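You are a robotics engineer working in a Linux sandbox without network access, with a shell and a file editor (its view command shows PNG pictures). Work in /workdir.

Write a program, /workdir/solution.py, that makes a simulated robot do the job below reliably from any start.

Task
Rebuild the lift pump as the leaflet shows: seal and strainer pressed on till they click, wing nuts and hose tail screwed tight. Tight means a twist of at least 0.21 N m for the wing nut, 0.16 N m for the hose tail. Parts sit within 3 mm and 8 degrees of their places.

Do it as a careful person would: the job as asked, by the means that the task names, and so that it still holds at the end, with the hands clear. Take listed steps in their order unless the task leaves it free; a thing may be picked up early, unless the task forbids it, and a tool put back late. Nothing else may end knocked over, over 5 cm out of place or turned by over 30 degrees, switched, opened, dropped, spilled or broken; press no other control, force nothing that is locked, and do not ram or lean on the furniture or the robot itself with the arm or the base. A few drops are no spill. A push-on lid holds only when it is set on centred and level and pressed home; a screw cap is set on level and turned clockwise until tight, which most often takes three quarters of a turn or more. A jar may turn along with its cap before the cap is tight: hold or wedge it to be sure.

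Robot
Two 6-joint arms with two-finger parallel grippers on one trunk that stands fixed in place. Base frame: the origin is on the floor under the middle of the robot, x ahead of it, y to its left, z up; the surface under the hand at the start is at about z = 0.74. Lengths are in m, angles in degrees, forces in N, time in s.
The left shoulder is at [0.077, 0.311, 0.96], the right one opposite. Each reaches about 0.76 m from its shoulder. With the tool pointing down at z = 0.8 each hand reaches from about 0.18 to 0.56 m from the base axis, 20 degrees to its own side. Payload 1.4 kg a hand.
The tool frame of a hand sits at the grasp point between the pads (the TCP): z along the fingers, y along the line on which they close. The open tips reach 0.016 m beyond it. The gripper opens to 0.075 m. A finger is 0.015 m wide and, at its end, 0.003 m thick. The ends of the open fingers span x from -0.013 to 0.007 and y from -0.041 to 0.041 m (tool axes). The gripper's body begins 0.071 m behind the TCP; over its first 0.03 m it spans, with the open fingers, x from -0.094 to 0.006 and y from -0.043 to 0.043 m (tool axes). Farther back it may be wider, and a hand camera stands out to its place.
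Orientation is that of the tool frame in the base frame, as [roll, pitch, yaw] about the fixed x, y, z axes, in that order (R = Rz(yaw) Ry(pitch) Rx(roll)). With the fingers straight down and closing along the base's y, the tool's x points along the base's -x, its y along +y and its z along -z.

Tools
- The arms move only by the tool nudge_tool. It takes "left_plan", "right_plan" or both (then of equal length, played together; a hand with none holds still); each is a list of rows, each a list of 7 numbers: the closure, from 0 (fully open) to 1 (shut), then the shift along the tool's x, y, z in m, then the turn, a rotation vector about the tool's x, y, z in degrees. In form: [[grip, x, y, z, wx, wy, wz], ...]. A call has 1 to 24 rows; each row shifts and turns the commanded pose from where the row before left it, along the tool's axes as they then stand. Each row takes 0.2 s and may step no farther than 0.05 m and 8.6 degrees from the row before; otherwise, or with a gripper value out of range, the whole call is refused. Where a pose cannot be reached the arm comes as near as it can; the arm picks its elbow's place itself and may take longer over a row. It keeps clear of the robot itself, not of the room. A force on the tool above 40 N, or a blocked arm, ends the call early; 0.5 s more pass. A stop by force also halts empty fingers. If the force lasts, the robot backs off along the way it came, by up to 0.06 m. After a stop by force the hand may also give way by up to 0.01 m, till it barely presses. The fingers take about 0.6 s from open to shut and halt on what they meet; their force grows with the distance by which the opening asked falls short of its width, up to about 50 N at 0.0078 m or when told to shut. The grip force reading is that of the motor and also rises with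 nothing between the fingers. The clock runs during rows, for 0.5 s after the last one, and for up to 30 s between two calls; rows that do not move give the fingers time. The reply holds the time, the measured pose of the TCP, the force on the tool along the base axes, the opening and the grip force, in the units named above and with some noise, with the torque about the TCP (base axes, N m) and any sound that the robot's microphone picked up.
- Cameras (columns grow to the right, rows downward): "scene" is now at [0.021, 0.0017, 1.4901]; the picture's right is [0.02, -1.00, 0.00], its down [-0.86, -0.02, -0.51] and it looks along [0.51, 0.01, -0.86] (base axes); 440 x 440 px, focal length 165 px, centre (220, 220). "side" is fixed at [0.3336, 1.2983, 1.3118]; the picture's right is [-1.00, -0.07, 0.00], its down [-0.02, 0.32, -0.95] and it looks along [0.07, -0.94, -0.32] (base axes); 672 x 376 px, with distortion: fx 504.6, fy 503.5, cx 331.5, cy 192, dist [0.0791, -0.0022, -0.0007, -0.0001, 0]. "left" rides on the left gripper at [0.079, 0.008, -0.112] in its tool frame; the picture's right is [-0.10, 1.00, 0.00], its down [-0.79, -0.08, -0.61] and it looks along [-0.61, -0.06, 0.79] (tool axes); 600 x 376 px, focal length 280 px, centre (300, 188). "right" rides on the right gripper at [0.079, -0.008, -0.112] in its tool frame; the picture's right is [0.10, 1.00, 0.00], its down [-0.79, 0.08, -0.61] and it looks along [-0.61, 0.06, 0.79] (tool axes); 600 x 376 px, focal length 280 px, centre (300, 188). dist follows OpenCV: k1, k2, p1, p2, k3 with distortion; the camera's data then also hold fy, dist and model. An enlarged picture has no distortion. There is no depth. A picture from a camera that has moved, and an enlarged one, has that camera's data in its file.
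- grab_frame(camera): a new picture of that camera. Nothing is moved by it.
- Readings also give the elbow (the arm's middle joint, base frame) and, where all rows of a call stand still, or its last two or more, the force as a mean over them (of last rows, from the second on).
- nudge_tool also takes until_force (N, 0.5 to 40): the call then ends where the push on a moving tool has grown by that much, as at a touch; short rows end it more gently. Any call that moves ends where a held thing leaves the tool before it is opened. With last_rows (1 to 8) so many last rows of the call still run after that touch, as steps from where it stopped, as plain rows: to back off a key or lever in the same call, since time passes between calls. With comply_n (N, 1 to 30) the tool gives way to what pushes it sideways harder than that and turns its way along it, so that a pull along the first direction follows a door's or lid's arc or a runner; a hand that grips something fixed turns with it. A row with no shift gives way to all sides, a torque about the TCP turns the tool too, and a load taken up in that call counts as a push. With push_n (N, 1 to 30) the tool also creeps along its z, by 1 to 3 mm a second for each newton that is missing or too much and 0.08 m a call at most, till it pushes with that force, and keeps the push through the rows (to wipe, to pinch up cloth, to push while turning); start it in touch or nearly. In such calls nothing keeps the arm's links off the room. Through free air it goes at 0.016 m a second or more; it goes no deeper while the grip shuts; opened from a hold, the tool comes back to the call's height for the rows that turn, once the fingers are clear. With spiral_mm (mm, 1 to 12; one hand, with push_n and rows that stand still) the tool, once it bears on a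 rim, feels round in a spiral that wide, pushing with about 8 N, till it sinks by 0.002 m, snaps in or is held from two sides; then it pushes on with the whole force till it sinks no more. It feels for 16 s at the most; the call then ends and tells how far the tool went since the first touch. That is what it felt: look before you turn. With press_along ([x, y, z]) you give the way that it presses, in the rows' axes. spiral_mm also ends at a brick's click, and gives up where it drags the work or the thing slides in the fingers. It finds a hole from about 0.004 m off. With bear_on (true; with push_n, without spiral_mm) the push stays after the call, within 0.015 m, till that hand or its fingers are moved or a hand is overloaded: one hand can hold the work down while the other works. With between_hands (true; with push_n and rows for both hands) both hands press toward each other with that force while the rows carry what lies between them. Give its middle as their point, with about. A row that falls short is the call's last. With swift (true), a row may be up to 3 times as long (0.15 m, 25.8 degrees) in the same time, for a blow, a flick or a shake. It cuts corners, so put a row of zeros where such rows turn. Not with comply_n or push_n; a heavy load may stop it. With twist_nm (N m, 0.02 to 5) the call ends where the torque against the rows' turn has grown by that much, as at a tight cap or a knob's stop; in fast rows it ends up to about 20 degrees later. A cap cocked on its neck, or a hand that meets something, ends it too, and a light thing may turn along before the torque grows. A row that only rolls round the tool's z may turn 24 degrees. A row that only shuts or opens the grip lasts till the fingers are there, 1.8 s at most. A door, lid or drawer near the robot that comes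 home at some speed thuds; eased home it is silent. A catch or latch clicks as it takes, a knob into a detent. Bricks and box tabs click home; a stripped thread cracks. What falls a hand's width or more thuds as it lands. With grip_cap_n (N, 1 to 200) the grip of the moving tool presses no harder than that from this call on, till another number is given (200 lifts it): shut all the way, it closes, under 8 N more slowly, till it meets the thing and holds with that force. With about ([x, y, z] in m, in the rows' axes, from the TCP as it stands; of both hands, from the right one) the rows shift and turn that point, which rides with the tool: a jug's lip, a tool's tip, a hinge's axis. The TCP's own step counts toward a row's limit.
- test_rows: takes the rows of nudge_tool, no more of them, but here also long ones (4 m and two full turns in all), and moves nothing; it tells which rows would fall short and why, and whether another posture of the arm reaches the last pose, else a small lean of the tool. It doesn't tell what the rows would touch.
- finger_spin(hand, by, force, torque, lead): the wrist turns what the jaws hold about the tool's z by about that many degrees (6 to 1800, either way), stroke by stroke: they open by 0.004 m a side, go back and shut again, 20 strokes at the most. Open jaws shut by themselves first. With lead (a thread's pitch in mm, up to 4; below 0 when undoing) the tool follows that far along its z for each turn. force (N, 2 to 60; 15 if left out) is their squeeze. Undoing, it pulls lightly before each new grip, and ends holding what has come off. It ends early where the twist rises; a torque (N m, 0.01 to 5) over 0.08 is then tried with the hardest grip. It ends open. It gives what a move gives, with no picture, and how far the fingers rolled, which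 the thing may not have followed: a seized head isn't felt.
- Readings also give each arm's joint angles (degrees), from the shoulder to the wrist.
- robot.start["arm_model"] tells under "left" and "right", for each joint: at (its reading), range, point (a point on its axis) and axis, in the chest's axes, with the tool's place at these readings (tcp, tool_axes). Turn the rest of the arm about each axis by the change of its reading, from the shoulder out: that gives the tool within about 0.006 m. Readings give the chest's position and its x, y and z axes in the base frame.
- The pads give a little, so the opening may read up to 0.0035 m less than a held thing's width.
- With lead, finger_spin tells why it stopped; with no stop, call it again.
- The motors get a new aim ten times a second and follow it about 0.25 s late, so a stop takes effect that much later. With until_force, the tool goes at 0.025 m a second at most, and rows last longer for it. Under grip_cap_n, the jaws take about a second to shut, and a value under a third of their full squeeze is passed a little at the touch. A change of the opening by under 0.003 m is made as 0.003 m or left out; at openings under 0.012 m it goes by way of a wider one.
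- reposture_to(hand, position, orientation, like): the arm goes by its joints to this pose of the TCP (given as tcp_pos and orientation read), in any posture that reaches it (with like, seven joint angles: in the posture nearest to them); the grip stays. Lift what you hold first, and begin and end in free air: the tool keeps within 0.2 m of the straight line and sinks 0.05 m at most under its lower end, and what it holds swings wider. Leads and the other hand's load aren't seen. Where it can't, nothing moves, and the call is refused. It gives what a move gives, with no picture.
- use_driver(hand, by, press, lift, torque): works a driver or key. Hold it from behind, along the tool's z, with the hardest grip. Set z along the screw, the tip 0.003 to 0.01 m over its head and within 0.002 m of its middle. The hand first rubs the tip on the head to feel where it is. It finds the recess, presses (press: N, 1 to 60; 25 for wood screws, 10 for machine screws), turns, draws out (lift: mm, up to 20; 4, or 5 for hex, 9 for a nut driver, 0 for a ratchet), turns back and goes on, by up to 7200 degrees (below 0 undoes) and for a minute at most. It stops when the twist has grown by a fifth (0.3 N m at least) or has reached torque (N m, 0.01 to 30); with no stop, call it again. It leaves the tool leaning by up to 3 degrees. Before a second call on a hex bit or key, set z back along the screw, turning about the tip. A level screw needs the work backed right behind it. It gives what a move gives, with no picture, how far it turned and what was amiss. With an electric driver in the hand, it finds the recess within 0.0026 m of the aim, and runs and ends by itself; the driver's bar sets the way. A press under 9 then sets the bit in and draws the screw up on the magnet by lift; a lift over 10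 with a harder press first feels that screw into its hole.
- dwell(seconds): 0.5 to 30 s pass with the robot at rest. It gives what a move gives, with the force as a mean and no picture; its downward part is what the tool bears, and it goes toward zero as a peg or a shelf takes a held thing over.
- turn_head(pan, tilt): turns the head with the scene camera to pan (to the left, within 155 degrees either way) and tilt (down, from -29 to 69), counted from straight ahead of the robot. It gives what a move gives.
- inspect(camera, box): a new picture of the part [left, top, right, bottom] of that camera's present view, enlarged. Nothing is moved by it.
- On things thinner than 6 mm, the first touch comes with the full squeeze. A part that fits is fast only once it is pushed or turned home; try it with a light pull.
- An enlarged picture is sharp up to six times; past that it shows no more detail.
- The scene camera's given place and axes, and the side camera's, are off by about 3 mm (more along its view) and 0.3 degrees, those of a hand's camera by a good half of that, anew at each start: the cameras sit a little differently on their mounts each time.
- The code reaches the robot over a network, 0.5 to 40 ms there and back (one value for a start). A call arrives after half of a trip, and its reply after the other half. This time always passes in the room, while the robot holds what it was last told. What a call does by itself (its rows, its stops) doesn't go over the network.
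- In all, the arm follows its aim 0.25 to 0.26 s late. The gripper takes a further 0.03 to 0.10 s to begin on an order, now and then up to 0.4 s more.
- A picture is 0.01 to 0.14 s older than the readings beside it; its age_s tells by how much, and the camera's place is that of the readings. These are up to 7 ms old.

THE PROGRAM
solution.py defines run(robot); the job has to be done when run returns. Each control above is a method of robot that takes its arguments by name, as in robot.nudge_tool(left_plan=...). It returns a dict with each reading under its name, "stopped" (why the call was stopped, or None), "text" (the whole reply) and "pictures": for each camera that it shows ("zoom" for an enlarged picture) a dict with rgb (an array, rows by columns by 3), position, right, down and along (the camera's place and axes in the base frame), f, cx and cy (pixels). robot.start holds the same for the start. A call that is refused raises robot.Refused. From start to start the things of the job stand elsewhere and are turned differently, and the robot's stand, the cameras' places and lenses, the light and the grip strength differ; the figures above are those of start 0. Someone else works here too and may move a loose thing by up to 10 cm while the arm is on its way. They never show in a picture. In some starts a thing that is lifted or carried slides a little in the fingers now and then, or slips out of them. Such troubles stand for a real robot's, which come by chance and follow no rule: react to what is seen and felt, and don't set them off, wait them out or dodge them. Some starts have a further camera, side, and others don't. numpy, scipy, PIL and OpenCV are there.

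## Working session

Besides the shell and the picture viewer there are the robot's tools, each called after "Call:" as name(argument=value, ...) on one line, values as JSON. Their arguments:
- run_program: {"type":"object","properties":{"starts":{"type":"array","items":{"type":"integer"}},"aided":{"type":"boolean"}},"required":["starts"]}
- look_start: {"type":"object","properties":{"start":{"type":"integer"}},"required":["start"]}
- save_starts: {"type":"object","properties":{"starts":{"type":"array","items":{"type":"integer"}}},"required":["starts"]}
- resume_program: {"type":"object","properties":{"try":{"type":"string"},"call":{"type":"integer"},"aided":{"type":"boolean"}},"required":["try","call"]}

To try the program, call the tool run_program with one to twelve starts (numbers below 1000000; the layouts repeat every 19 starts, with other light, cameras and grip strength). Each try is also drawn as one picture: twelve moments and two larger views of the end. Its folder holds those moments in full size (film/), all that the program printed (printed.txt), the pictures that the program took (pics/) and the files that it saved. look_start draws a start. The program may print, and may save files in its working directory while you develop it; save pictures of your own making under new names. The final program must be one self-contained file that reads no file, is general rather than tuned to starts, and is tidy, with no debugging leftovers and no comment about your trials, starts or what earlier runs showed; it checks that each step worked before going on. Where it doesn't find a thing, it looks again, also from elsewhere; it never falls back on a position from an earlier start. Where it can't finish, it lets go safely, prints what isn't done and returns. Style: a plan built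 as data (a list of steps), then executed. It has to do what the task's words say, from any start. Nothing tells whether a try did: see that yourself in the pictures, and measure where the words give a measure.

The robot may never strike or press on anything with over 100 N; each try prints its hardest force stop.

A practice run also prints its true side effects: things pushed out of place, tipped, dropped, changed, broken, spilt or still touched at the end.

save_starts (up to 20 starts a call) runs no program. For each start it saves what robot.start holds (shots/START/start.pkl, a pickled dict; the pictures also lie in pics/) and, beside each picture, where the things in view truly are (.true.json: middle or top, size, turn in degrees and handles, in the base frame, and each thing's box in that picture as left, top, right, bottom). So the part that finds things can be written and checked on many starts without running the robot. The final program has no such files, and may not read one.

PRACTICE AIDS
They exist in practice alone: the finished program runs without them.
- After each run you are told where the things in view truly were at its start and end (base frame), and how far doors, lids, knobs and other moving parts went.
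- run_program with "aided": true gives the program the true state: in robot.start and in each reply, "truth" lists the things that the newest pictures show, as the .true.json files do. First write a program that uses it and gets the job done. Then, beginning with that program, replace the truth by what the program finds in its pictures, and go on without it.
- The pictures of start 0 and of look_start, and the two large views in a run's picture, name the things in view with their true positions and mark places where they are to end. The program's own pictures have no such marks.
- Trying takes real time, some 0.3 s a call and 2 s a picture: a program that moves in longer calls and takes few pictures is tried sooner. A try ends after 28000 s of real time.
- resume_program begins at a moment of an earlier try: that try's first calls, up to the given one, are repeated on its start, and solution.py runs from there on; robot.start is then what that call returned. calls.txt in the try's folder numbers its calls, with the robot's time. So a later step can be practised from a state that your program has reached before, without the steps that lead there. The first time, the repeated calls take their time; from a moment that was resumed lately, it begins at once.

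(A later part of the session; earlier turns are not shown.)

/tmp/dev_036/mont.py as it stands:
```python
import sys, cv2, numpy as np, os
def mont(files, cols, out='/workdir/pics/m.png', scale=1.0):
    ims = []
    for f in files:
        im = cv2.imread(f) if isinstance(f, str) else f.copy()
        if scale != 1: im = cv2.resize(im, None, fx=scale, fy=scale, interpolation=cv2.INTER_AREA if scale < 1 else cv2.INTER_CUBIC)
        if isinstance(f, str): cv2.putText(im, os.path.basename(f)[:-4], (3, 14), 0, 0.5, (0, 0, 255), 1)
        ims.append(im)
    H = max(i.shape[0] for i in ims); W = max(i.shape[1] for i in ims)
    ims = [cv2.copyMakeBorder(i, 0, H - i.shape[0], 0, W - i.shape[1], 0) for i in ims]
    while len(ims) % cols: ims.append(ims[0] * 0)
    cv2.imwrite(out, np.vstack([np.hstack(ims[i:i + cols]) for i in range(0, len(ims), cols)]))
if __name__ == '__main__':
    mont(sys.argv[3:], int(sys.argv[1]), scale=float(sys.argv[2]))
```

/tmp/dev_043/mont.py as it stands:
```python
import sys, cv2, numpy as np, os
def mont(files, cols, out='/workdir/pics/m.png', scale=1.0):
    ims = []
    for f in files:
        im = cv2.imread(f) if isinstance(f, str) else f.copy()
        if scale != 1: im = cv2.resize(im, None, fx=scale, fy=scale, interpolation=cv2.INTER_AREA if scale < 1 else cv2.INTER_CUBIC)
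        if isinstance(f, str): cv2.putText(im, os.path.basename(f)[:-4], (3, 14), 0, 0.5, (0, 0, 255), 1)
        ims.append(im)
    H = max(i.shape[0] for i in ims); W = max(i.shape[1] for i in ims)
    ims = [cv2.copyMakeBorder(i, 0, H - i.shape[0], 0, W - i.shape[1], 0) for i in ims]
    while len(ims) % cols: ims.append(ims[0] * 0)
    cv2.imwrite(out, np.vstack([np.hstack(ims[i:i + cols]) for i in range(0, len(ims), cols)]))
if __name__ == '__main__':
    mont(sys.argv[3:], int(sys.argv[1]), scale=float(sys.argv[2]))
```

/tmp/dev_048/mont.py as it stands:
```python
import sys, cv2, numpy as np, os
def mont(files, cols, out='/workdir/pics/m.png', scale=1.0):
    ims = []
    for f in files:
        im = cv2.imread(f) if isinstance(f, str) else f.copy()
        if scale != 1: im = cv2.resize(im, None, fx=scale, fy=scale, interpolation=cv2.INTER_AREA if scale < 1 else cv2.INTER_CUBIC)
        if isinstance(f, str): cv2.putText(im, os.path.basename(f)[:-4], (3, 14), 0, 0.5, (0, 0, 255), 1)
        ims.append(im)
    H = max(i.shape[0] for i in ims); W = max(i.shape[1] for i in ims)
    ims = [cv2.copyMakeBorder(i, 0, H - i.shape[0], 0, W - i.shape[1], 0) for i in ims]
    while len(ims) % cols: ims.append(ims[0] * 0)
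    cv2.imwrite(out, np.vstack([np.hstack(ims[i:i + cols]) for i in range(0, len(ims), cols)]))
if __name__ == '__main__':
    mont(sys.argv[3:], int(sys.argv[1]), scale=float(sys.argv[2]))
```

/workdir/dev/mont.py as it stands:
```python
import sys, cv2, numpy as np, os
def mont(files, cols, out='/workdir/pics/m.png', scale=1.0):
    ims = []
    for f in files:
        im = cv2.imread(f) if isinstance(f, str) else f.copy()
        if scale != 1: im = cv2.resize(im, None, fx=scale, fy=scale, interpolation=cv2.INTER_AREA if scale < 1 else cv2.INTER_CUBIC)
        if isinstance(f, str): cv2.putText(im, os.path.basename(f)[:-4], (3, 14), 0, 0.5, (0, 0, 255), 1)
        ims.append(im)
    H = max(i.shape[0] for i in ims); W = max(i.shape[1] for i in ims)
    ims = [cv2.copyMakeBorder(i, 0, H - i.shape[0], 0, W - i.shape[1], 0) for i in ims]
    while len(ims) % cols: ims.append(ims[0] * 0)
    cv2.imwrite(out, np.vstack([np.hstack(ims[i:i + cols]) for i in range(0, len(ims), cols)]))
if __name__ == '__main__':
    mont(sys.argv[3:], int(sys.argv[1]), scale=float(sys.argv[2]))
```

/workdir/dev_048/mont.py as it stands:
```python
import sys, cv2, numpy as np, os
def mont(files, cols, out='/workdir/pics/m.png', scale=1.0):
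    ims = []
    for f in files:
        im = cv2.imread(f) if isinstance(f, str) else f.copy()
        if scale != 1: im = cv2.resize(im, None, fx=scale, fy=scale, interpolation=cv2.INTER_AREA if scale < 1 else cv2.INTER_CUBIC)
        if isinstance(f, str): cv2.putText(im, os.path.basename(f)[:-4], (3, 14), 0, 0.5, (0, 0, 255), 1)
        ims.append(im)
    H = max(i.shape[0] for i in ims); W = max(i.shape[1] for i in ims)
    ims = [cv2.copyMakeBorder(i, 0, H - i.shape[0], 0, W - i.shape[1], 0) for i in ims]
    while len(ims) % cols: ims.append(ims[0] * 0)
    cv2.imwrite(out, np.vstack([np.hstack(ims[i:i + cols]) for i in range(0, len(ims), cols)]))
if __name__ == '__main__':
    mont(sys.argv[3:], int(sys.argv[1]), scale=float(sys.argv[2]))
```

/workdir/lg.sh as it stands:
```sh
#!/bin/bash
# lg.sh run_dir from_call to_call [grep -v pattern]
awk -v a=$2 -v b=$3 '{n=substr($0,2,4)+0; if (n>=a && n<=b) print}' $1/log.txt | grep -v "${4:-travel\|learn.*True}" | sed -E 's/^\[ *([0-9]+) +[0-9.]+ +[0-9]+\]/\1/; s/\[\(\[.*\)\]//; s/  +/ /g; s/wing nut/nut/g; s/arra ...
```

```bash
cd /workdir; W=200 ./lg.sh runs/052_start150 735 960 "SURVEY\|mid \[.*tilt [0-9]* yaw [-0-9]*$\|runners" | cut -c1-200 | head -120
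```

```text
735 learn left True 0.66 n452 [-0.05 -0.19 -0.13 0.01 0.03 -0.02] q3 90 
736 on seat poppet True 0.58 [-0.11 0.01 0.68 -0.14 -0.51 0.86] 6] yaw -32 tilt 10 side -0 [] o138
736 STEP 9 hose tail again 0
736 LOCATE hose tail
737 travel left p [367.6 345.7 849.5] yaw 9 tilt -0 side 0
739 learn left True 0.55 n87 [-0.11 0.07 0.08 0. -0.02 -0. ] q3 108 
740 sight True hose tail mid [356.7 350.4 752.7] tilt 107 yaw -148 moved [-0.06 -0.09 0.04 -0.01 -1.58 0.09] ['0.42/0.87/0.87', '0.16/0.62/0.63'] [] o139
740 choose ('left', 'p [350.6 359.7 759. ] yaw 122 tilt -27 side -1', 'w 16/32', ([-2, 0, 9]), 'detour', '', 'c24 0.5s')
741 travel left p [350.6 359.7 804. ] yaw 122 tilt -27 side -1
743 sight True hose tail mid [355.7 351.2 752.8] tilt 106 yaw -146 moved [-0.96 0.74 -0.24 3.73 -3.83 1.51] ['0.38/0.86/0.81'] o140
743 choose ('left', 'p [348.9 359.9 759.2] yaw 124 tilt -26 side -6', 'w 16/32', ([-2, 0, 9]), 'detour', '', 'c25 0.2s')
746 sight True hose tail mid [355.8 350.6 752. ] tilt 106 yaw -144 moved [ 0.17 -0.49 -0.78 3.28 -5.67 1.99] ['0.32/0.86/0.80'] o141
749 grip left 0.0 -> 14.2
751 held True hose tail 0.42 [ 0.65 -0.24 2.44 0.13 0.47 0.05] open 14.2 world hose tail mid [354.6 348.2 784.5] tilt 106 yaw -37 [] o142
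751 SET DOWN
751 travel left p [ 364.7 -134.6 814.1] yaw -43 tilt 60 side -0
754 learn left True 0.65 n272 [ 0.17 -0.82 0.34 -0.01 -0.03 -0.03] q3 116 
759 LOCATE hose tail
759 travel right p [ 377.3 -137.7 864.3] yaw 7 tilt -0 side 0
763 learn right True 0.59 n754 [ 0.28 -0.76 -0.03 0.03 -0.01 -0.07] q3 90 
764 sight True hose tail mid [ 359.4 -135. 771.7] tilt 0 yaw -53 moved [-10.5 5.1 -0. 0.21 -0.26 -9.82] ['0.39/0.87/0.81', '0.19/0.50/0.52'] [] o143
764 choose ('left', 'p [ 356.1 -130.7 785.4] yaw -53 tilt 20 side 0', 'w 16/32', ([-3.5, 0. , 6. ]), 'direct', '', 'c1 0.2s')
765 travel left p [ 356.1 -130.7 830.4] yaw -53 tilt 20 side 0
768 sight True hose tail mid [ 359.7 -136.1 771.9] tilt 0 yaw -44 moved [ 0.33 -1.12 0.18 -0.06 -0.14 9.49] ['0.23/0.79/0.71'] o144
768 choose ('left', 'p [ 356.8 -131.6 785.6] yaw -59 tilt 20 side 0', 'w 16/32', ([-3.5, 0. , 6. ]), 'direct', '', 'c1 0.2s')
771 sight True hose tail mid [ 360.3 -133.7 772.2] tilt 0 yaw -49 moved [ 0.51 2.24 0.29 -0.34 0.14 -5.81] ['0.28/0.79/0.75'] o145
773 grip left 0.0 -> 28.0
775 held True hose tail 0.42 [-4.54 0.07 -5.1 -0.58 -0.58 -1.25] open 28.0 world hose tail mid [ 359.3 -132.5 803.6] tilt 1 yaw -58 [] o146
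775 PUT ON
775 travel left p [390. 69.5 915.2] yaw 71 tilt 19 side -0
776 CHECK
777 learn left True 0.69 n278 [ 0.62 -0.92 -0.22 -0.06 0.01 0.02] q3 79 
778 on seat poppet True 0.59 [-0.33 0.1 0.07 -0.34 -0.38 0.27] 5. ] yaw 71 tilt 19 side 1 [] o147
779 learn left True 0.69 n273 [ 0.12 -0.13 0.09 -0. -0. 0. ] q3 79 
780 held True hose tail 0.44 [ 0.02 -0.08 -0.08 0.12 -0.02 0.03] open 28.0 world hose tail mid [391.6 78. 897.7] tilt 1 yaw 73 [] o148
782 learn left True 0.76 n270 [0.26 0.11 0.35 0.01 0.01 0.02] q3 85 
783 held True hose tail 0.44 [ 0.14 0.05 -0.21 -0.09 -0.11 -0.01] open 28.0 world hose tail mid [391.4 77.9 873.4] tilt 1 yaw 72 [] o149
784 try [-0.06 -0.29 -0.3 0.64 0.15 0.17] trim [ 0.03 -0.19 -0.3 -0.3 -0.11 -0.12]
785 try [ 0.11 -0.51 -0.03 0.33 0.02 0.22] trim [-0.14 -0.49 -0.47 -0.67 -0.09 -0.07]
786 try [ 0.08 -0.11 -0.76 0.71 0.02 0.03] trim [-0.1 -0.63 -0.4 -0.62 -0.13 -0.04]
787 try [ 0.12 -0.06 -0.53 0.59 0.26 0.04] trim [-0.08 -0.5 -0.83 -0.82 -0.18 -0.15]
787 settle [ 0.36 0.12 0.95 0.11 -0.22 -0.11] tries 4
788 feel_in True [ 0.3 0.4 -1.04] calls 1 F [-0.1, -0.1, 2.2]
789 thread z 834.5 F [2.7, -1.8, 5.2]
790 thread z 835.8 F [1.6, -2.0, -3.5]
791 thread z 835.0 F [-3.8, 2.2, -0.8]
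791 started True p [390. 69.8 861. ] yaw 70 tilt 19 side -0 -> p [397.3 82.5 859.9] yaw -138 tilt 20 side -0 z 81.0
794 learn left True 0.39 n517 [ 1.01 -0.2 -0.53 0.06 -0.08 0. ] q3 84 
795 on seat hose tail False 0.12 [-0.45 0.7 6.57 -4.24 -2.71 -0.01] ] yaw -139 tilt 20 side -2 [] o150
795 !! carry_out Trouble the hose tail is not home 
795 RECOVER
799 STEP 9 hose tail again 1
800 travel left p [385.7 81.5 948. ] yaw -34 tilt 10 side 0
802 learn left True 0.35 n504 [-0.22 0.12 -0.2 0.03 0.04 0. ] q3 80 
803 on seat hose tail False 0.21 [ 1. 0.97 8.36 -1.33 -0.74 -1.41] 5] yaw -33 tilt 10 side -0 [] o151
803 LOCATE hose tail
811 travel left p [320.3 254.9 864.1] yaw -10 tilt -0 side 0
814 learn left True 0.47 n554 [-0.37 0.23 0.1 -0.03 0.03 0.05] q3 119 
815 sight False hose tail mid [312.6 256. 771.2] tilt 2 yaw 3 moved [0. 0. 0. 0. 0. 0.] ['0.07/0.12/-0.10', '0.10/0.11/-0.04'] [] o153
815 travel left p [176.8 15.5 902. ] yaw -130 tilt -0 side 0
817 travel left p [178.4 166.9 902. ] yaw -133 tilt -0 side 0
819 travel left p [ 240. -212.6 821.6] yaw -140 tilt 50 side 0
821 travel left p [465.4 60.1 838. ] yaw -117 tilt 40 side 0
823 travel left p [204.5 309.2 827.9] yaw 4 tilt -20 side 0
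826 travel left p [189.1 -83.6 896.9] yaw -116 tilt 10 side 0
828 travel right p [ 174.5 -431.1 901.7] yaw -134 tilt -0 side 0
831 travel left p [166.7 414.4 902. ] yaw 133 tilt -0 side 0
834 travel right p [ 431.3 -272.4 842.8] yaw 4 tilt -0 side 0
837 travel left p [432.1 284.9 844.9] yaw -2 tilt -0 side 0
840 travel left p [322.9 417. 836. ] yaw 24 tilt -0 side 0
842 travel right p [ 625.8 -390.8 827.1] yaw -9 tilt 30 side 0
845 travel right p [ 330.2 -407.4 835.7] yaw -22 tilt -0 side 0
847 travel left p [622.3 273.8 827.6] yaw -3 tilt 30 side 0
850 travel left p [ 317.4 -108.1 847.1] yaw -58 tilt 20 side 0
853 travel left p [326.5 163.7 850.2] yaw -47 tilt -0 side 0
855 travel left p [161.5 416.6 902.3] yaw -27 tilt -10 side 0
857 travel left p [308.8 -38.2 849.4] yaw -131 tilt -10 side 0
859 travel left p [537.3 377.9 833.1] yaw 9 tilt 20 side 0
862 travel left p [299.8 236.3 847.8] yaw -54 tilt -0 side 0
864 travel right p [ 525.6 -170.8 835.9] yaw 15 tilt 20 side 0
867 travel left p [511.9 156.7 828.1] yaw -18 tilt 30 side 0
870 travel left p [196.5 308.9 827.9] yaw 4 tilt -20 side 0
872 travel right p [ 521.4 -322.5 832.7] yaw -24 tilt 20 side 0
875 travel left p [388.9 18.6 934.1] yaw -41 tilt 10 side 0
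878 learn left True 0.33 n425 [-0.63 0.43 -0.36 0.06 0.04 0. ] q3 67 
879 PERCHES [('0.57', 'hose tail mid [353.9 11. 826.7] tilt 116 yaw 179'), ('0.55', 'hose tail mid [357.8 9.1 822.9] tilt 116 yaw 166'), ('0.55', 'hose tail mid [357.4 9.6 823.8] tilt 116 yaw -175')] 
879 travel left p [346. 8. 923.1] yaw -25 tilt 10 side 0
882 learn left True 0.32 n957 [ 0.21 -0.12 0.27 0.01 -0.06 -0.04] q3 79 
883 sight False hose tail mid [353.9 11. 826.7] tilt 116 yaw 179 moved [0. 0. 0. 0. 0. 0.] ['0.12/0.17/0.01', '0.22/0.00/-0.06'] [] o155
883 !! locate Trouble no hose tail is to be found 
883 RECOVER
886 STEP 9 hose tail again 2
886 travel left p [387.7 83.7 948. ] yaw -54 tilt 10 side 0
888 learn left True 0.39 n485 [-0.11 0.19 -0.08 0.03 -0.01 0.01] q3 79 
889 on seat hose tail True 0.23 [ 0.56 0.13 8.66 -2.12 -0.65 2.48] 2] yaw -54 tilt 10 side -0 [] o156
889 SCREW
890 travel left p [391.7 73.8 890.7] yaw 76 tilt 15 side 0
892 learn left True 0.54 n301 [ 0.75 -0.13 0.25 -0.04 -0.1 0.01] q3 85 
894 learn left True 0.55 n287 [-0.15 -0. 0.29 0. 0.01 0.01] q3 89 
895 on seat hose tail True 0.22 [-1.21 0.54 13.52 1.18 -1.4 -3.8 ] 0.2] yaw 76 tilt 15 side 0 [] o157
898 learn left True 0.59 n293 [ 0.05 0.02 0.09 -0. 0.01 -0.02] q3 88 
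899 on seat hose tail True 0.23 [-1.32 0.61 12.78 1.59 -1.3 -5.83] 5.5] yaw 76 tilt 15 side 0 [] o158
902 learn left True 0.56 n295 [ 0.66 -0.14 0.31 -0.02 -0.07 0.02] q3 88 
903 on seat hose tail True 0.26 [-1.1 0.51 11.74 2.12 -0.73 -7.1 ] .4] yaw 76 tilt 15 side -0 [] o159
906 learn left True 0.53 n294 [ 0.55 -0.17 0.25 -0.05 -0.07 0. ] q3 89 
907 on seat hose tail True 0.23 [-0.92 0.53 10.96 2.38 -0.57 -5.83] .3] yaw 76 tilt 15 side -0 [] o160
910 learn left True 0.63 n283 [ 1.6 -3.32 0.62 0.12 -0.08 -0.02] q3 89 o161
911 on seat hose tail True 0.36 [ 0.46 0.1 8.51 3.52 0.24 -0.8 ] 4.4] yaw 76 tilt 15 side 0 [] o162
914 learn left True 0.54 n292 [ 0.41 -0.18 0.47 -0. -0.04 0.02] q3 89 
915 on seat hose tail True 0.30 [-1.27 0.62 9.34 2.73 -0.66 -7.63] . ] yaw 76 tilt 15 side -0 [] o163
916 <nudge_tool {'swift': True}> stopped in row 11 (left hand): the held thing left the tool; the commanded pose is now the measured one
916 !! run Stopped stopped in row 11 (left hand): the held thing left the tool; the commanded pose is now the measured one 
916 RECOVER
921 STEP 9 hose tail again 3
922 travel left p [387.7 83.7 948. ] yaw -54 tilt 10 side 0
924 learn left True 0.35 n487 [-0.24 0.05 0.01 0.01 0.01 -0. ] q3 77 
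925 on seat hose tail True 0.22 [ 0.9 0.64 4.17 -0.35 0.63 -0.87] .8] yaw -54 tilt 10 side 0 [] o164
925 SCREW
926 travel left p [391.7 73.8 886.2] yaw 76 tilt 15 side 0
928 learn left True 0.60 n295 [ 0.18 -0.08 0.04 0.01 -0.02 0.01] q3 86 
```

```bash
cd /workdir; R=runs/052_start150; python3 dev/mont.py 3 0.85 $R/o146*.jpg $R/o149*.jpg $R/o150*.jpg $R/o151*.jpg $R/o156*.jpg $R/o157*.jpg $R/o161*.jpg $R/o162*.jpg $R/o164*.jpg;  W=200 ./lg.sh runs/052_start150 926 1100 "SURVEY\|mid \[.*tilt [0-9]* yaw [-0-9]*$\|runners\|travel" | cut -c1-200 | head -40
```

```text
928 learn left True 0.60 n295 [ 0.18 -0.08 0.04 0.01 -0.02 0.01] q3 86 
930 learn left True 0.56 n288 [-0.05 -0.15 0.16 -0.02 0.01 0.01] q3 89 
931 on seat hose tail True 0.30 [-0.73 0.55 9.64 3.12 -0.24 -7.65] 0.1] yaw 76 tilt 15 side 0 [] o165
932 <nudge_tool {'swift': True, 'grip_cap_n': 30}> stopped in row 9 (left hand): the held thing left the tool; the commanded pose is now the measured one
932 !! run Stopped stopped in row 9 (left hand): the held thing left the tool; the commanded pose is now the measured one 
932 RECOVER
937 STEP 9 hose tail again 4
940 learn left True 0.33 n495 [-0.07 0.21 0.01 0.02 -0.02 0.01] q3 79 
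941 on seat hose tail False 0.20 [ 1.01 0.47 4.52 -0.98 0.71 -0.25] 6] yaw -54 tilt 10 side -0 [] o166
941 LOCATE hose tail
952 learn right True 0.55 n276 [-0.17 -0.77 -0.52 -0.07 0.06 -0.04] q3 125 
953 sight True hose tail mid [ 245.1 -188.4 762.2] tilt 109 yaw -90 moved [ -0.09 -12.42 0.67 -0.01 -0.47 0.07] ['0.20/0.06/-0.09', '0.49/0.01/0.24'] [] o168
953 choose ('right', 'p [ 248.1 -188.4 775.1] yaw -0 tilt 9 side 0', 'w 29/45', ([-4.5, 0. , 10.5]), 'detour', '', 'c35 0.2s')
956 sight False hose tail mid [ 245.1 -188.4 762.2] tilt 109 yaw -90 moved [0. 0. 0. 0. 0. 0.] ['0.13/0.11/-0.10'] o169
957 sight False hose tail mid [ 245.1 -188.4 762.2] tilt 109 yaw -90 moved [0. 0. 0. 0. 0. 0.] ['0.04/0.07/-0.30', '0.05/0.16/-0.05'] [] o170
957 !! carry_out Trouble the hose tail is not where it was 
957 RECOVER
960 STEP 9 hose tail again 5
962 learn left True 0.35 n489 [-0.51 0.33 -0.31 0.05 0.05 -0. ] q3 79 
963 on seat hose tail False 0.22 [ 0.96 0.56 4.11 -0.9 0.13 -0.02] 3] yaw -54 tilt 10 side -0 [] o171
963 LOCATE hose tail
967 learn right True 0.58 n199 [-0.01 -0.44 -0.32 -0.03 0.05 -0.04] q3 127 
968 sight False hose tail mid [ 245.1 -188.4 762.2] tilt 109 yaw -90 moved [0. 0. 0. 0. 0. 0.] ['0.05/0.16/-0.05', '0.22/0.00/-0.02'] [] o172
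979 learn right True 0.33 n443 [ 0.55 -0.25 0.01 -0.01 -0.02 -0.05] q3 117 
980 sight False hose tail mid [ 245.1 -175.5 761.6] tilt 109 yaw -90 moved [0. 0. 0. 0. 0. 0.] ['0.33/0.09/-0.09', '0.19/0.00/-0.06'] [] o174
991 learn left True 0.49 n320 [-0.73 0.54 -0.01 0.04 0.05 0.03] q3 114 
992 sight False hose tail mid [332.3 217.8 773.7] tilt 23 yaw -15 moved [0. 0. 0. 0. 0. 0.] ['0.06/0.00/-0.24', '0.27/0.08/0.04'] [] o175
1043 learn right True 0.87 n36 [ 0.75 0.51 0.65 0.05 -0.03 -0.04] q3 53 
1044 sight False hose tail mid [ 598.2 -382.3 752.9] tilt 106 yaw 5 moved [0. 0. 0. 0. 0. 0.] ['0.00/0.00/-1.00', '0.00/0.00/-1.00'] [] o176
1048 learn right True 0.36 n400 [-0.33 -0.02 -0.12 -0.01 0.03 -0. ] q3 81 
1049 PERCHES [] o177
1049 !! locate Trouble no hose tail is to be found 
1049 RECOVER
1052 STEP 9 hose tail again 6
1054 learn left True 0.35 n491 [ 0.1 0.07 0.22 -0. -0.04 0. ] q3 79 
1055 on seat hose tail False 0.22 [ 0.92 0.43 5.42 -1.39 0.85 -0.98] 6] yaw -54 tilt 10 side -0 [] o178
1055 LOCATE hose tail
1066 learn right True 0.65 n217 [ 0.36 -0.07 0.35 0.07 -0.1 -0.04] q3 122 
1067 sight True hose tail mid [ 248.4 -186.9 768. ] tilt 92 yaw -90 moved [ 4.31 -6.07 1.1 0.29 17.3 -0. ] ['0.32/0.09/-0.09', '0.44/0.00/0.08'] [] o180
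1067 choose ('right', 'p [ 256.9 -187. 779.3] yaw -0 tilt 12 side 0', 'w 29/45', ([ 1, 0, 11]), 'detour', '', 'c38 0.3s')
```

View /workdir/pics/m.png

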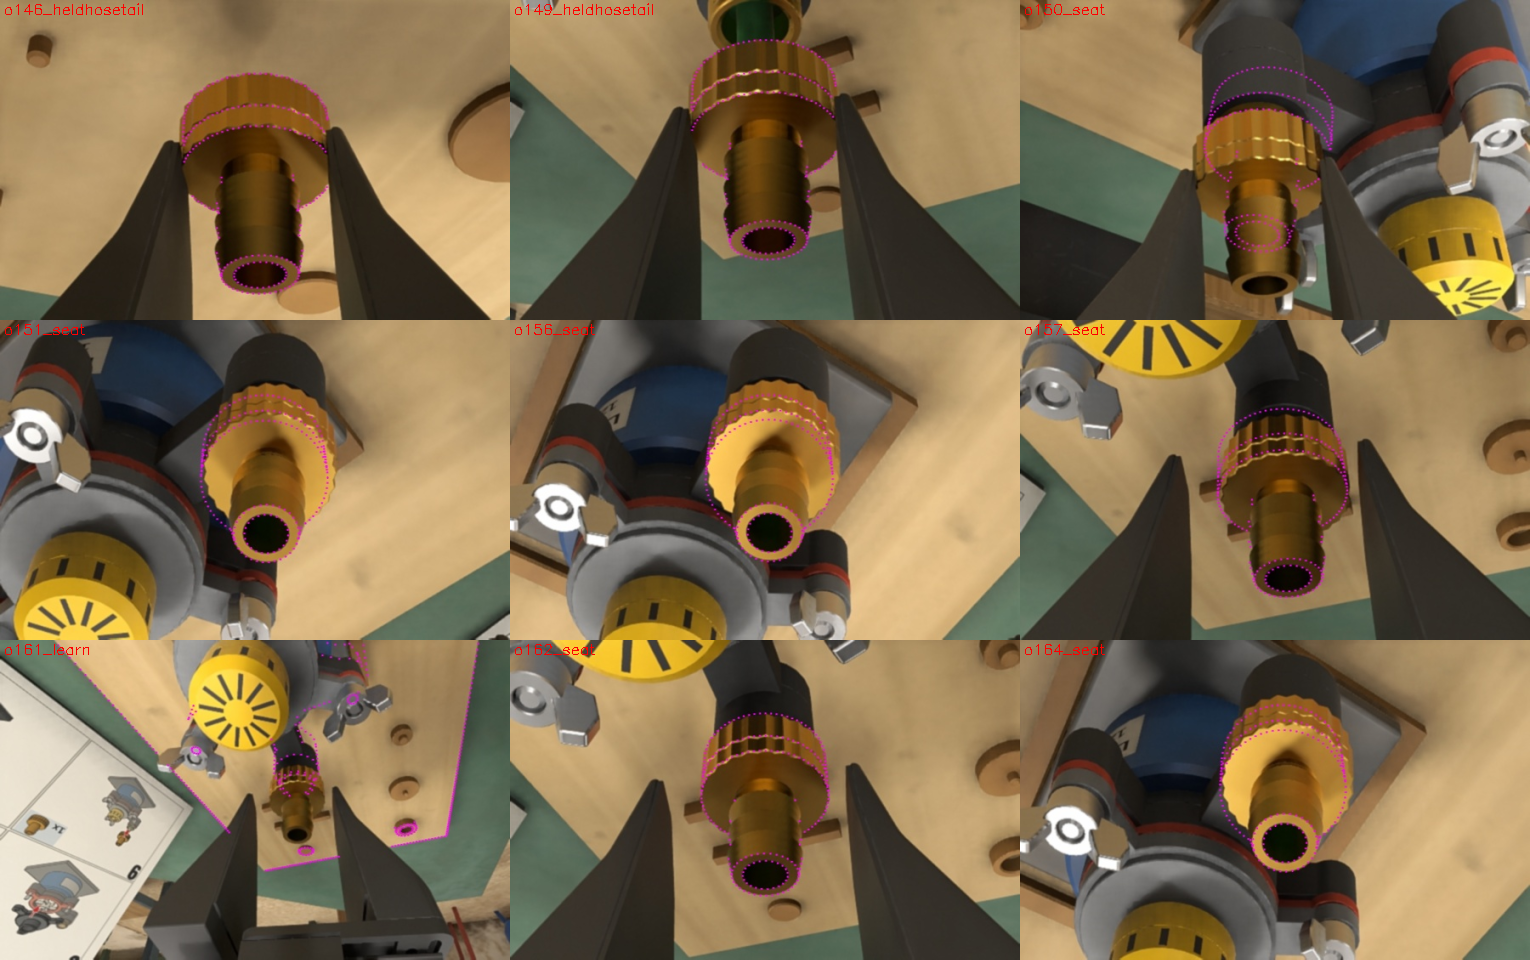

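```bash
cd /workdir; grep "STEP\|!!" runs/052_start133/log.txt | grep -v "torque grew" | cut -c1-200; cat dev/arm.py
```

```text
[  39   63.6  325]  STEP 0 seal again 0
[  84  112.5  389]  STEP 1 impeller again 0
[ 117  149.6  454]  STEP 2 gasket again 0
[ 148  181.9  501]  STEP 3 cover again 0
[ 182  218.6  559]  STEP 4 wing nut again 0
[ 383  500.4 1404]  STEP 5 wing nut again 0
[ 399  529.8 1446]        !! run Stopped stopped in row 11 (right hand): the held thing left the tool; the commanded pose is now the measured one 
[ 403  535.5 1450]  STEP 5 wing nut again 1
[ 638  864.2 2106]        !! run Stopped stopped in row 1 (left hand): the held thing left the tool; the commanded pose is now the measured one 
[ 793 1001.7 2470]   !! screw Trouble the wing nut does not screw down 
[ 796 1007.5 2473]  STEP 5 wing nut again 2
[ 858 1066.9 2589]       !! run Stopped stopped in row 3 (left hand): the held thing left the tool; the commanded pose is now the measured one 
[ 935 1211.5 3042]   !! screw Trouble the wing nut does not screw down 
[ 939 1218.3 3051]  STEP 5 wing nut again 3
[ 989 1274.4 3151]        !! run Stopped stopped in row 1 (left hand): the held thing left the tool; the commanded pose is now the measured one 
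[1002 1290.1 3173]        !! run Stopped stopped in row 4 (left hand): the held thing left the tool; the commanded pose is now the measured one 
[1052 1352.3 3311]        !! run Stopped stopped in row 1 (left hand): the held thing left the tool; the commanded pose is now the measured one 
[1057 1359.3 3317]  STEP 5 wing nut again 4
[1223 1509.8 3638]  STEP 6 wing nut again 0
[1367 1799.5 4116]         !! run Stopped stopped in row 1 (left hand): the force on the tool passed its limit at 40 N (the readings are from after the stop); the commanded pose is now the measured on
[1372 1808.1 4140]  STEP 6 wing nut again 1
[1420 1865.7 4264]  STEP 7 strainer again 0
[1468 1924.7 4340]  STEP 8 poppet again 0
[1496 1949.5 4373]  STEP 9 hose tail again 0
[1512 1968.5 4392]        !! run Stopped stopped in row 4 (left hand): the held thing left the tool; the commanded pose is now the measured one 
[1516 1973.4 4395]  STEP 9 hose tail again 1


# ---------------------------------------------------------------- one arm, calibrated by its own camera

FULL_OPENING, HARD = 75.0, 200.0
FRICTION = np.array([0.15, 0.33, 0.25, 0.2, 0.22, 0.22])
STIFFNESS = np.array([70, 70, 70, 14, 10, 10.0])
FLEX_KNEES, FLEX_SHARES = np.array([4, 7, 9.5, 12]), np.array([0, 0.2, 0.5, 0.3])
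# What parts the true pose from the reading: joint offsets, sag under weight, backlash, the stand, the
# camera's mount, a rest that holds only near the present posture, and a drift as the elbow stretches.
ERROR_MEAN = np.r_[[0] * 6, 0, 0.02, 0, 0.3, 0.6, 0, -0.15, -0.04, -0.01, -0.03, -0.06, -0.06, [0] * 30]
ERROR_SPREAD = np.r_[1, 1, 1, 3.5, 2, 2, 0, 0.06, 0.1, 0.3, 0.6, 0.8, [0.04] * 6, 14, 7, 5, 0.7, 1, 0.7,
                     [1.6] * 3, [0.2] * 3, [0.45] * 3, [0.08] * 3, 3, 2, 1, [7, 4, 2] * 3]
MOUNT, REST, DRIFT = slice(24, 30), slice(30, 36), slice(36, None)
SURPRISE = np.r_[[0] * 30, [6] * 3, [0.6] * 3, ERROR_SPREAD[DRIFT]]


class Trouble(Exception):
    """A step that went otherwise than planned."""


class Stopped(Trouble):
    """A move that ended early."""


class Arm:
    """Poses given to it and told by it are the true ones of the fingers, in the bench's frame."""

    def __init__(self, robot, hand):
        self.robot, self.hand = robot, hand
        self.chain = Chain(robot.start, hand)
        self.view = robot.start['pictures'][hand]
        self.lens = inv(read_pose(robot.start, hand)) @ camera_pose(self.view)
        self.error, self.cov = ERROR_MEAN.copy(), np.diag(ERROR_SPREAD ** 2)
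        self.q = self.aim = self.chain.inverse(read_pose(robot.start, hand))
        self.way, self.trim = np.zeros(6), np.zeros(6)
        self.closure, self.cap, self.adrift = 0.0, HARD, False
        self.wood, self.held, self.heard = None, None, ''
        self.note(robot.start)

    def tool(self, q=None, error=None):
        q, error = self.q if q is None else q, self.error if error is None else error
        offset, sag, slack, stand, _, rest = error[:36].reshape(6, 6)
        T = self.chain.forward(q + offset + sag * self.chain.load(q + offset) + slack * self.way)
        T = moved(self.chain.base, stand) @ inv(self.chain.base) @ T @ moved(np.eye(4), rest)
        return shifted(T, self.drift(q, error))

    def drift(self, q, error):
        """How far the tool strays at one posture or many: the stand's seeming shift fades as the elbow stretches."""
        shift = error[18:21] * (1, 1, 0)
        fade = 1 - FLEX_KNEES / np.maximum(self.chain.flex(q, shift)[..., None], FLEX_KNEES)
        return fade @ (error[DRIFT].reshape(-1, 3) - np.outer(FLEX_SHARES, shift))

    def mount(self, error=None):
        return moved(np.eye(4), (self.error if error is None else error)[MOUNT]) @ self.lens

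    def camera(self, error=None):
        return self.tool(None, error) @ self.mount(error)

    def rough_joints(self, T, rounds=1):
        """Joint readings for one tool pose or an array of them, but for sag and backlash."""
        offset, _, _, stand, _, rest = self.error[:36].reshape(6, 6)
        level = self.chain.base @ inv(moved(self.chain.base, stand))
        T, drift = T @ inv(moved(np.eye(4), rest)), np.zeros(np.shape(T))
        for _ in range(rounds + 1):
            q = self.chain.inverse(level @ (T - drift)) - offset
            drift[..., :3, 3] = self.drift(q, self.error)
            if not drift.any():
                break
        return q

    def joints(self, T, way=None):
        offset, sag, slack = self.error[:18].reshape(3, 6)
        q = self.rough_joints(T, 6)
        if np.isnan(q).any():
            raise Trouble('a pose is out of reach')
        return q - sag * self.chain.load(q + offset) - slack * (self.way if way is None else way)

    def note(self, reply):
        """Take in the readings of a reply."""
        q = self.chain.inverse(read_pose(reply, self.hand))
        if np.isnan(q).any():
            q = np.array(reply[self.hand + '_joint angles'])[JOINTS]
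        decay = np.ones(len(self.error))
        decay[REST] = np.exp(-norm(q - self.q) / 25)
        self.error = self.error * decay
        self.cov = self.cov * np.outer(decay, decay) + np.diag((1 - decay ** 2) * ERROR_SPREAD ** 2)
        self.q, self.opening = q, reply[self.hand + '_opening'] * 1000
        self.twist = reply[self.hand + '_wrist_torque'][2]
        self.heard += str(reply.get('heard') or '')
        return reply

    def rows(self, path, pace):
        """Rows that lead the motors' aim through path: joint angles, or a number for a new opening."""
        rows, limit = [], np.array([49.5, 8.55]) * pace
        for goal in path:
            if np.isscalar(goal):
                self.closure, goal = float(np.clip(1 - goal / FULL_OPENING, 0, 1)), self.aim
            for count in range(1, 200):
                poses = [self.chain.forward(q) for q in np.linspace(self.aim, goal, count + 1)]
                steps = np.array([gap(np.eye(4), inv(a) @ b) for a, b in zip(poses, poses[1:])]).round(5)
                if (norm(steps.reshape(-1, 2, 3)) < limit).all() and np.abs(goal - self.aim).max() < 14 * pace * count:
                    break
            rows += [[self.closure, *(step[:3] / 1000).tolist(), *step[3:].tolist()] for step in steps]
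            self.way, self.aim = np.clip(self.way + (goal - self.aim) / FRICTION, -1, 1), goal
        return rows

    def run(self, path, pace=1.0, squeeze=None, **options):
        """Aim the motors along path at a pace of up to 3; squeeze sets the grip's limit in N."""
        rows = self.rows(path, pace)
        if pace > 1:
            options['swift'] = True
        if squeeze not in (None, self.cap):
            options['grip_cap_n'] = self.cap = squeeze
        for first in range(0, len(rows), 24):
            reply = self.note(self.robot.nudge_tool(**{self.hand + '_plan': rows[first:first + 24]}, **options))
            if reply['stopped'] or 'short' in reply['text']:
                miss = norm(gap(self.tool(), self.tool(self.aim)).reshape(2, 3)).max()
                self.aim, self.adrift = self.q, True
                if reply['stopped'] or miss > 6:
                    raise Stopped(reply['stopped'] or 'the arm fell short')
                return

    def regain(self):
        """In free air: make the motors' aim known again after a call that ended early."""
        if self.adrift:
            T, self.adrift = self.chain.forward(self.aim), False
            self.note(self.robot.reposture_to(
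                hand=self.hand, position=(T[:3, 3] / 1000).tolist(),
                orientation=Rotation.from_matrix(T[:3, :3]).as_euler('xyz', degrees=True).tolist()))

    def ahead(self, path):
        """The aims that bring the joints through path, ahead of it by what friction takes."""
        way, q, aims = self.way, self.q, []
        for goal in path:
            if not np.isscalar(goal):
                way, q = np.clip(way + (goal - q) / FRICTION, -1, 1), goal
                goal = goal + FRICTION * way
            aims.append(goal)
        return aims

    def follow(self, path, pace=1.0):
        """Bring the joints through path and come to rest gently."""
        last = path[-1] - [self.q, *path][-2]
        size = np.abs(last).max()
        brakes = [path[-1] - last * short / size for short in (1.3, 0.4) if size > 1.5 * short]
        self.run(self.ahead([*path[:-1], *brakes, path[-1]]), pace)

    def glide(self, T, step=25.0):
        """Go to T in a straight line."""
        start = self.tool()
        d = gap(start, T)
        count = int(max(norm(d[:3]) / step, norm(d[3:]) / 8)) + 1
        self.follow([self.joints(moved(start, d * i / count)) for i in range(1, count + 1)])

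    def settle(self, T, within=0.7, tries=5):
        """Come down on T, each joint from one side, again and again till the tool is within so many mm."""
        drop = self.joints(T) - self.joints(shifted(T, 8 * EZ))
        way = np.where(np.abs(drop) > 0.1, np.sign(drop), 1)
        run_up = way * np.maximum(np.abs(drop), (0.6, 0.9, 0.9, 0.9, 0.9, 0.9))
        self.trim = np.clip(self.trim, -0.3, 0.4)
        for failures in range(tries):
            goal = self.joints(T, way)
            aim = goal + (FRICTION + self.trim) * way
            self.run([aim - run_up * share - 2 * FRICTION * way * (share == 1) for share in (1, 1, 0.6, 0.3, 0)])
            miss = norm(gap(self.tool(), T)[:3] * (1, 1, 0.5))
            self.trim = np.clip(self.trim + (0.4 if miss < 1.5 else 0.7) * (goal - self.q) * way, -1.2, 1.2)
            if miss < within + 0.1 * failures:
                break

    def pressing(self, q, force):
        """The aim at which the tool, with the joints at q, presses down with that force."""
        rises = np.array([self.chain.forward(q + d)[2, 3] for d in 0.01 * np.eye(6)]) - self.chain.forward(q)[2, 3]
        return q - np.degrees(force * rises / 1000 / np.radians(0.01) / STIFFNESS)

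    def wringing(self):
        """The clockwise torque about the vertical that the hand surely exerts: by its last joint's lag and by the reading."""
        lag = np.radians((self.aim - self.q)[5] - 1) * STIFFNESS[5]
        return min(lag / -self.tool()[2, 2], self.twist + 0.08)

    def lower(self, depth):
        """Move the motors' aim straight down, gently."""
        T = self.tool()
        lag, count = self.aim - self.joints(T), int(abs(depth) / 3) + 2
        self.run([lag + self.joints(shifted(T, -depth * EZ * i / count)) for i in range(1, count + 1)])

    def relax(self):
        """Stop pushing and twisting."""
        self.run([self.q], 0.5)

    def grip(self, opening, squeeze=HARD):
        self.run([opening], squeeze=squeeze)

    def let_go(self, opening):
        self.relax()
        self.grip(opening)
        self.regain()

    def look(self, point=None, radius=0.0):
        """A picture by the hand's camera, enlarged to a ball round point if one is given."""
        here = Picture(self.view, self.camera())
        half = 0 if point is None else np.clip(radius * here.f / max(here.local(point)[2], 60), 31, 188)
        if point is None or half == 188:
            shot = self.robot.grab_frame(camera=self.hand)['pictures'][self.hand]
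        else:
            half = half * here.size / here.size[1]
            middle = np.clip(here.project(point), half, here.size - half)
            box = np.round(np.r_[middle - half, middle + half]).astype(int).tolist()
            shot = self.robot.inspect(camera=self.hand, box=box)['pictures']['zoom']
        q = self.chain.inverse(camera_pose(shot) @ inv(self.lens))
        self.q = self.q if np.isnan(q).any() else q
        return Picture(shot, self.camera(), self.wood)

    def learn(self, pictures, shape, T, place, others=()):
        """Correct the arm's errors by pictures of a shape known to be at T; place(error) is the camera's pose."""
        at = place(self.error)
        pictures = [picture.but(at=at) for picture in pictures]

        def seeming(error):
            return gap(T, at @ inv(place(error)) @ T)

        H = np.array([seeming(self.error + d) / 0.01 for d in 0.01 * np.eye(len(self.error))]).T
        widest = min(pictures, key=lambda picture: picture.f)
        needed, best = 0.34, None
        for cov in (self.cov, self.cov + np.diag(SURPRISE ** 2)):
            S = H @ cov @ H.T + spread(0.02, 0.005)
            doubt = np.sqrt(np.trace(S[:3, :3])) * widest.f / norm(T[:3, 3] - at[:3, 3])
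            guess = T
            if doubt > 3:
                rolls = (0,) if doubt < 20 else (-6, -4, -2, 0, 2, 4, 6)
                guesses = [moved(T, np.r_[0, 0, 0, at[:3, 2] * a]) for a in rolls]
                found = search(widest.shrunk(3), shape, guesses, min(doubt, 27), others)
                guess = fit([widest], shape, found[0][1], T, S, others, (8, 5, 3)).T if found else T
            result = fit(pictures, shape, guess, T, S, others, (8, 5, 3, 3))
            d, weight = gap(T, result.T), np.linalg.inv(S)
            if result.share > needed and d @ weight @ d < 50:
                needed, best = result.share + 0.06, (d, cov, cov @ H.T @ weight, S - np.linalg.inv(result.info + weight))
                if result.share > 0.5:
                    break
        if best:
            d, cov, gain, learnt = best
            for _ in range(3):
                self.error = self.error + gain @ (d - seeming(self.error))
            self.cov = cov - gain @ learnt @ gain.T
        return bool(best)
```

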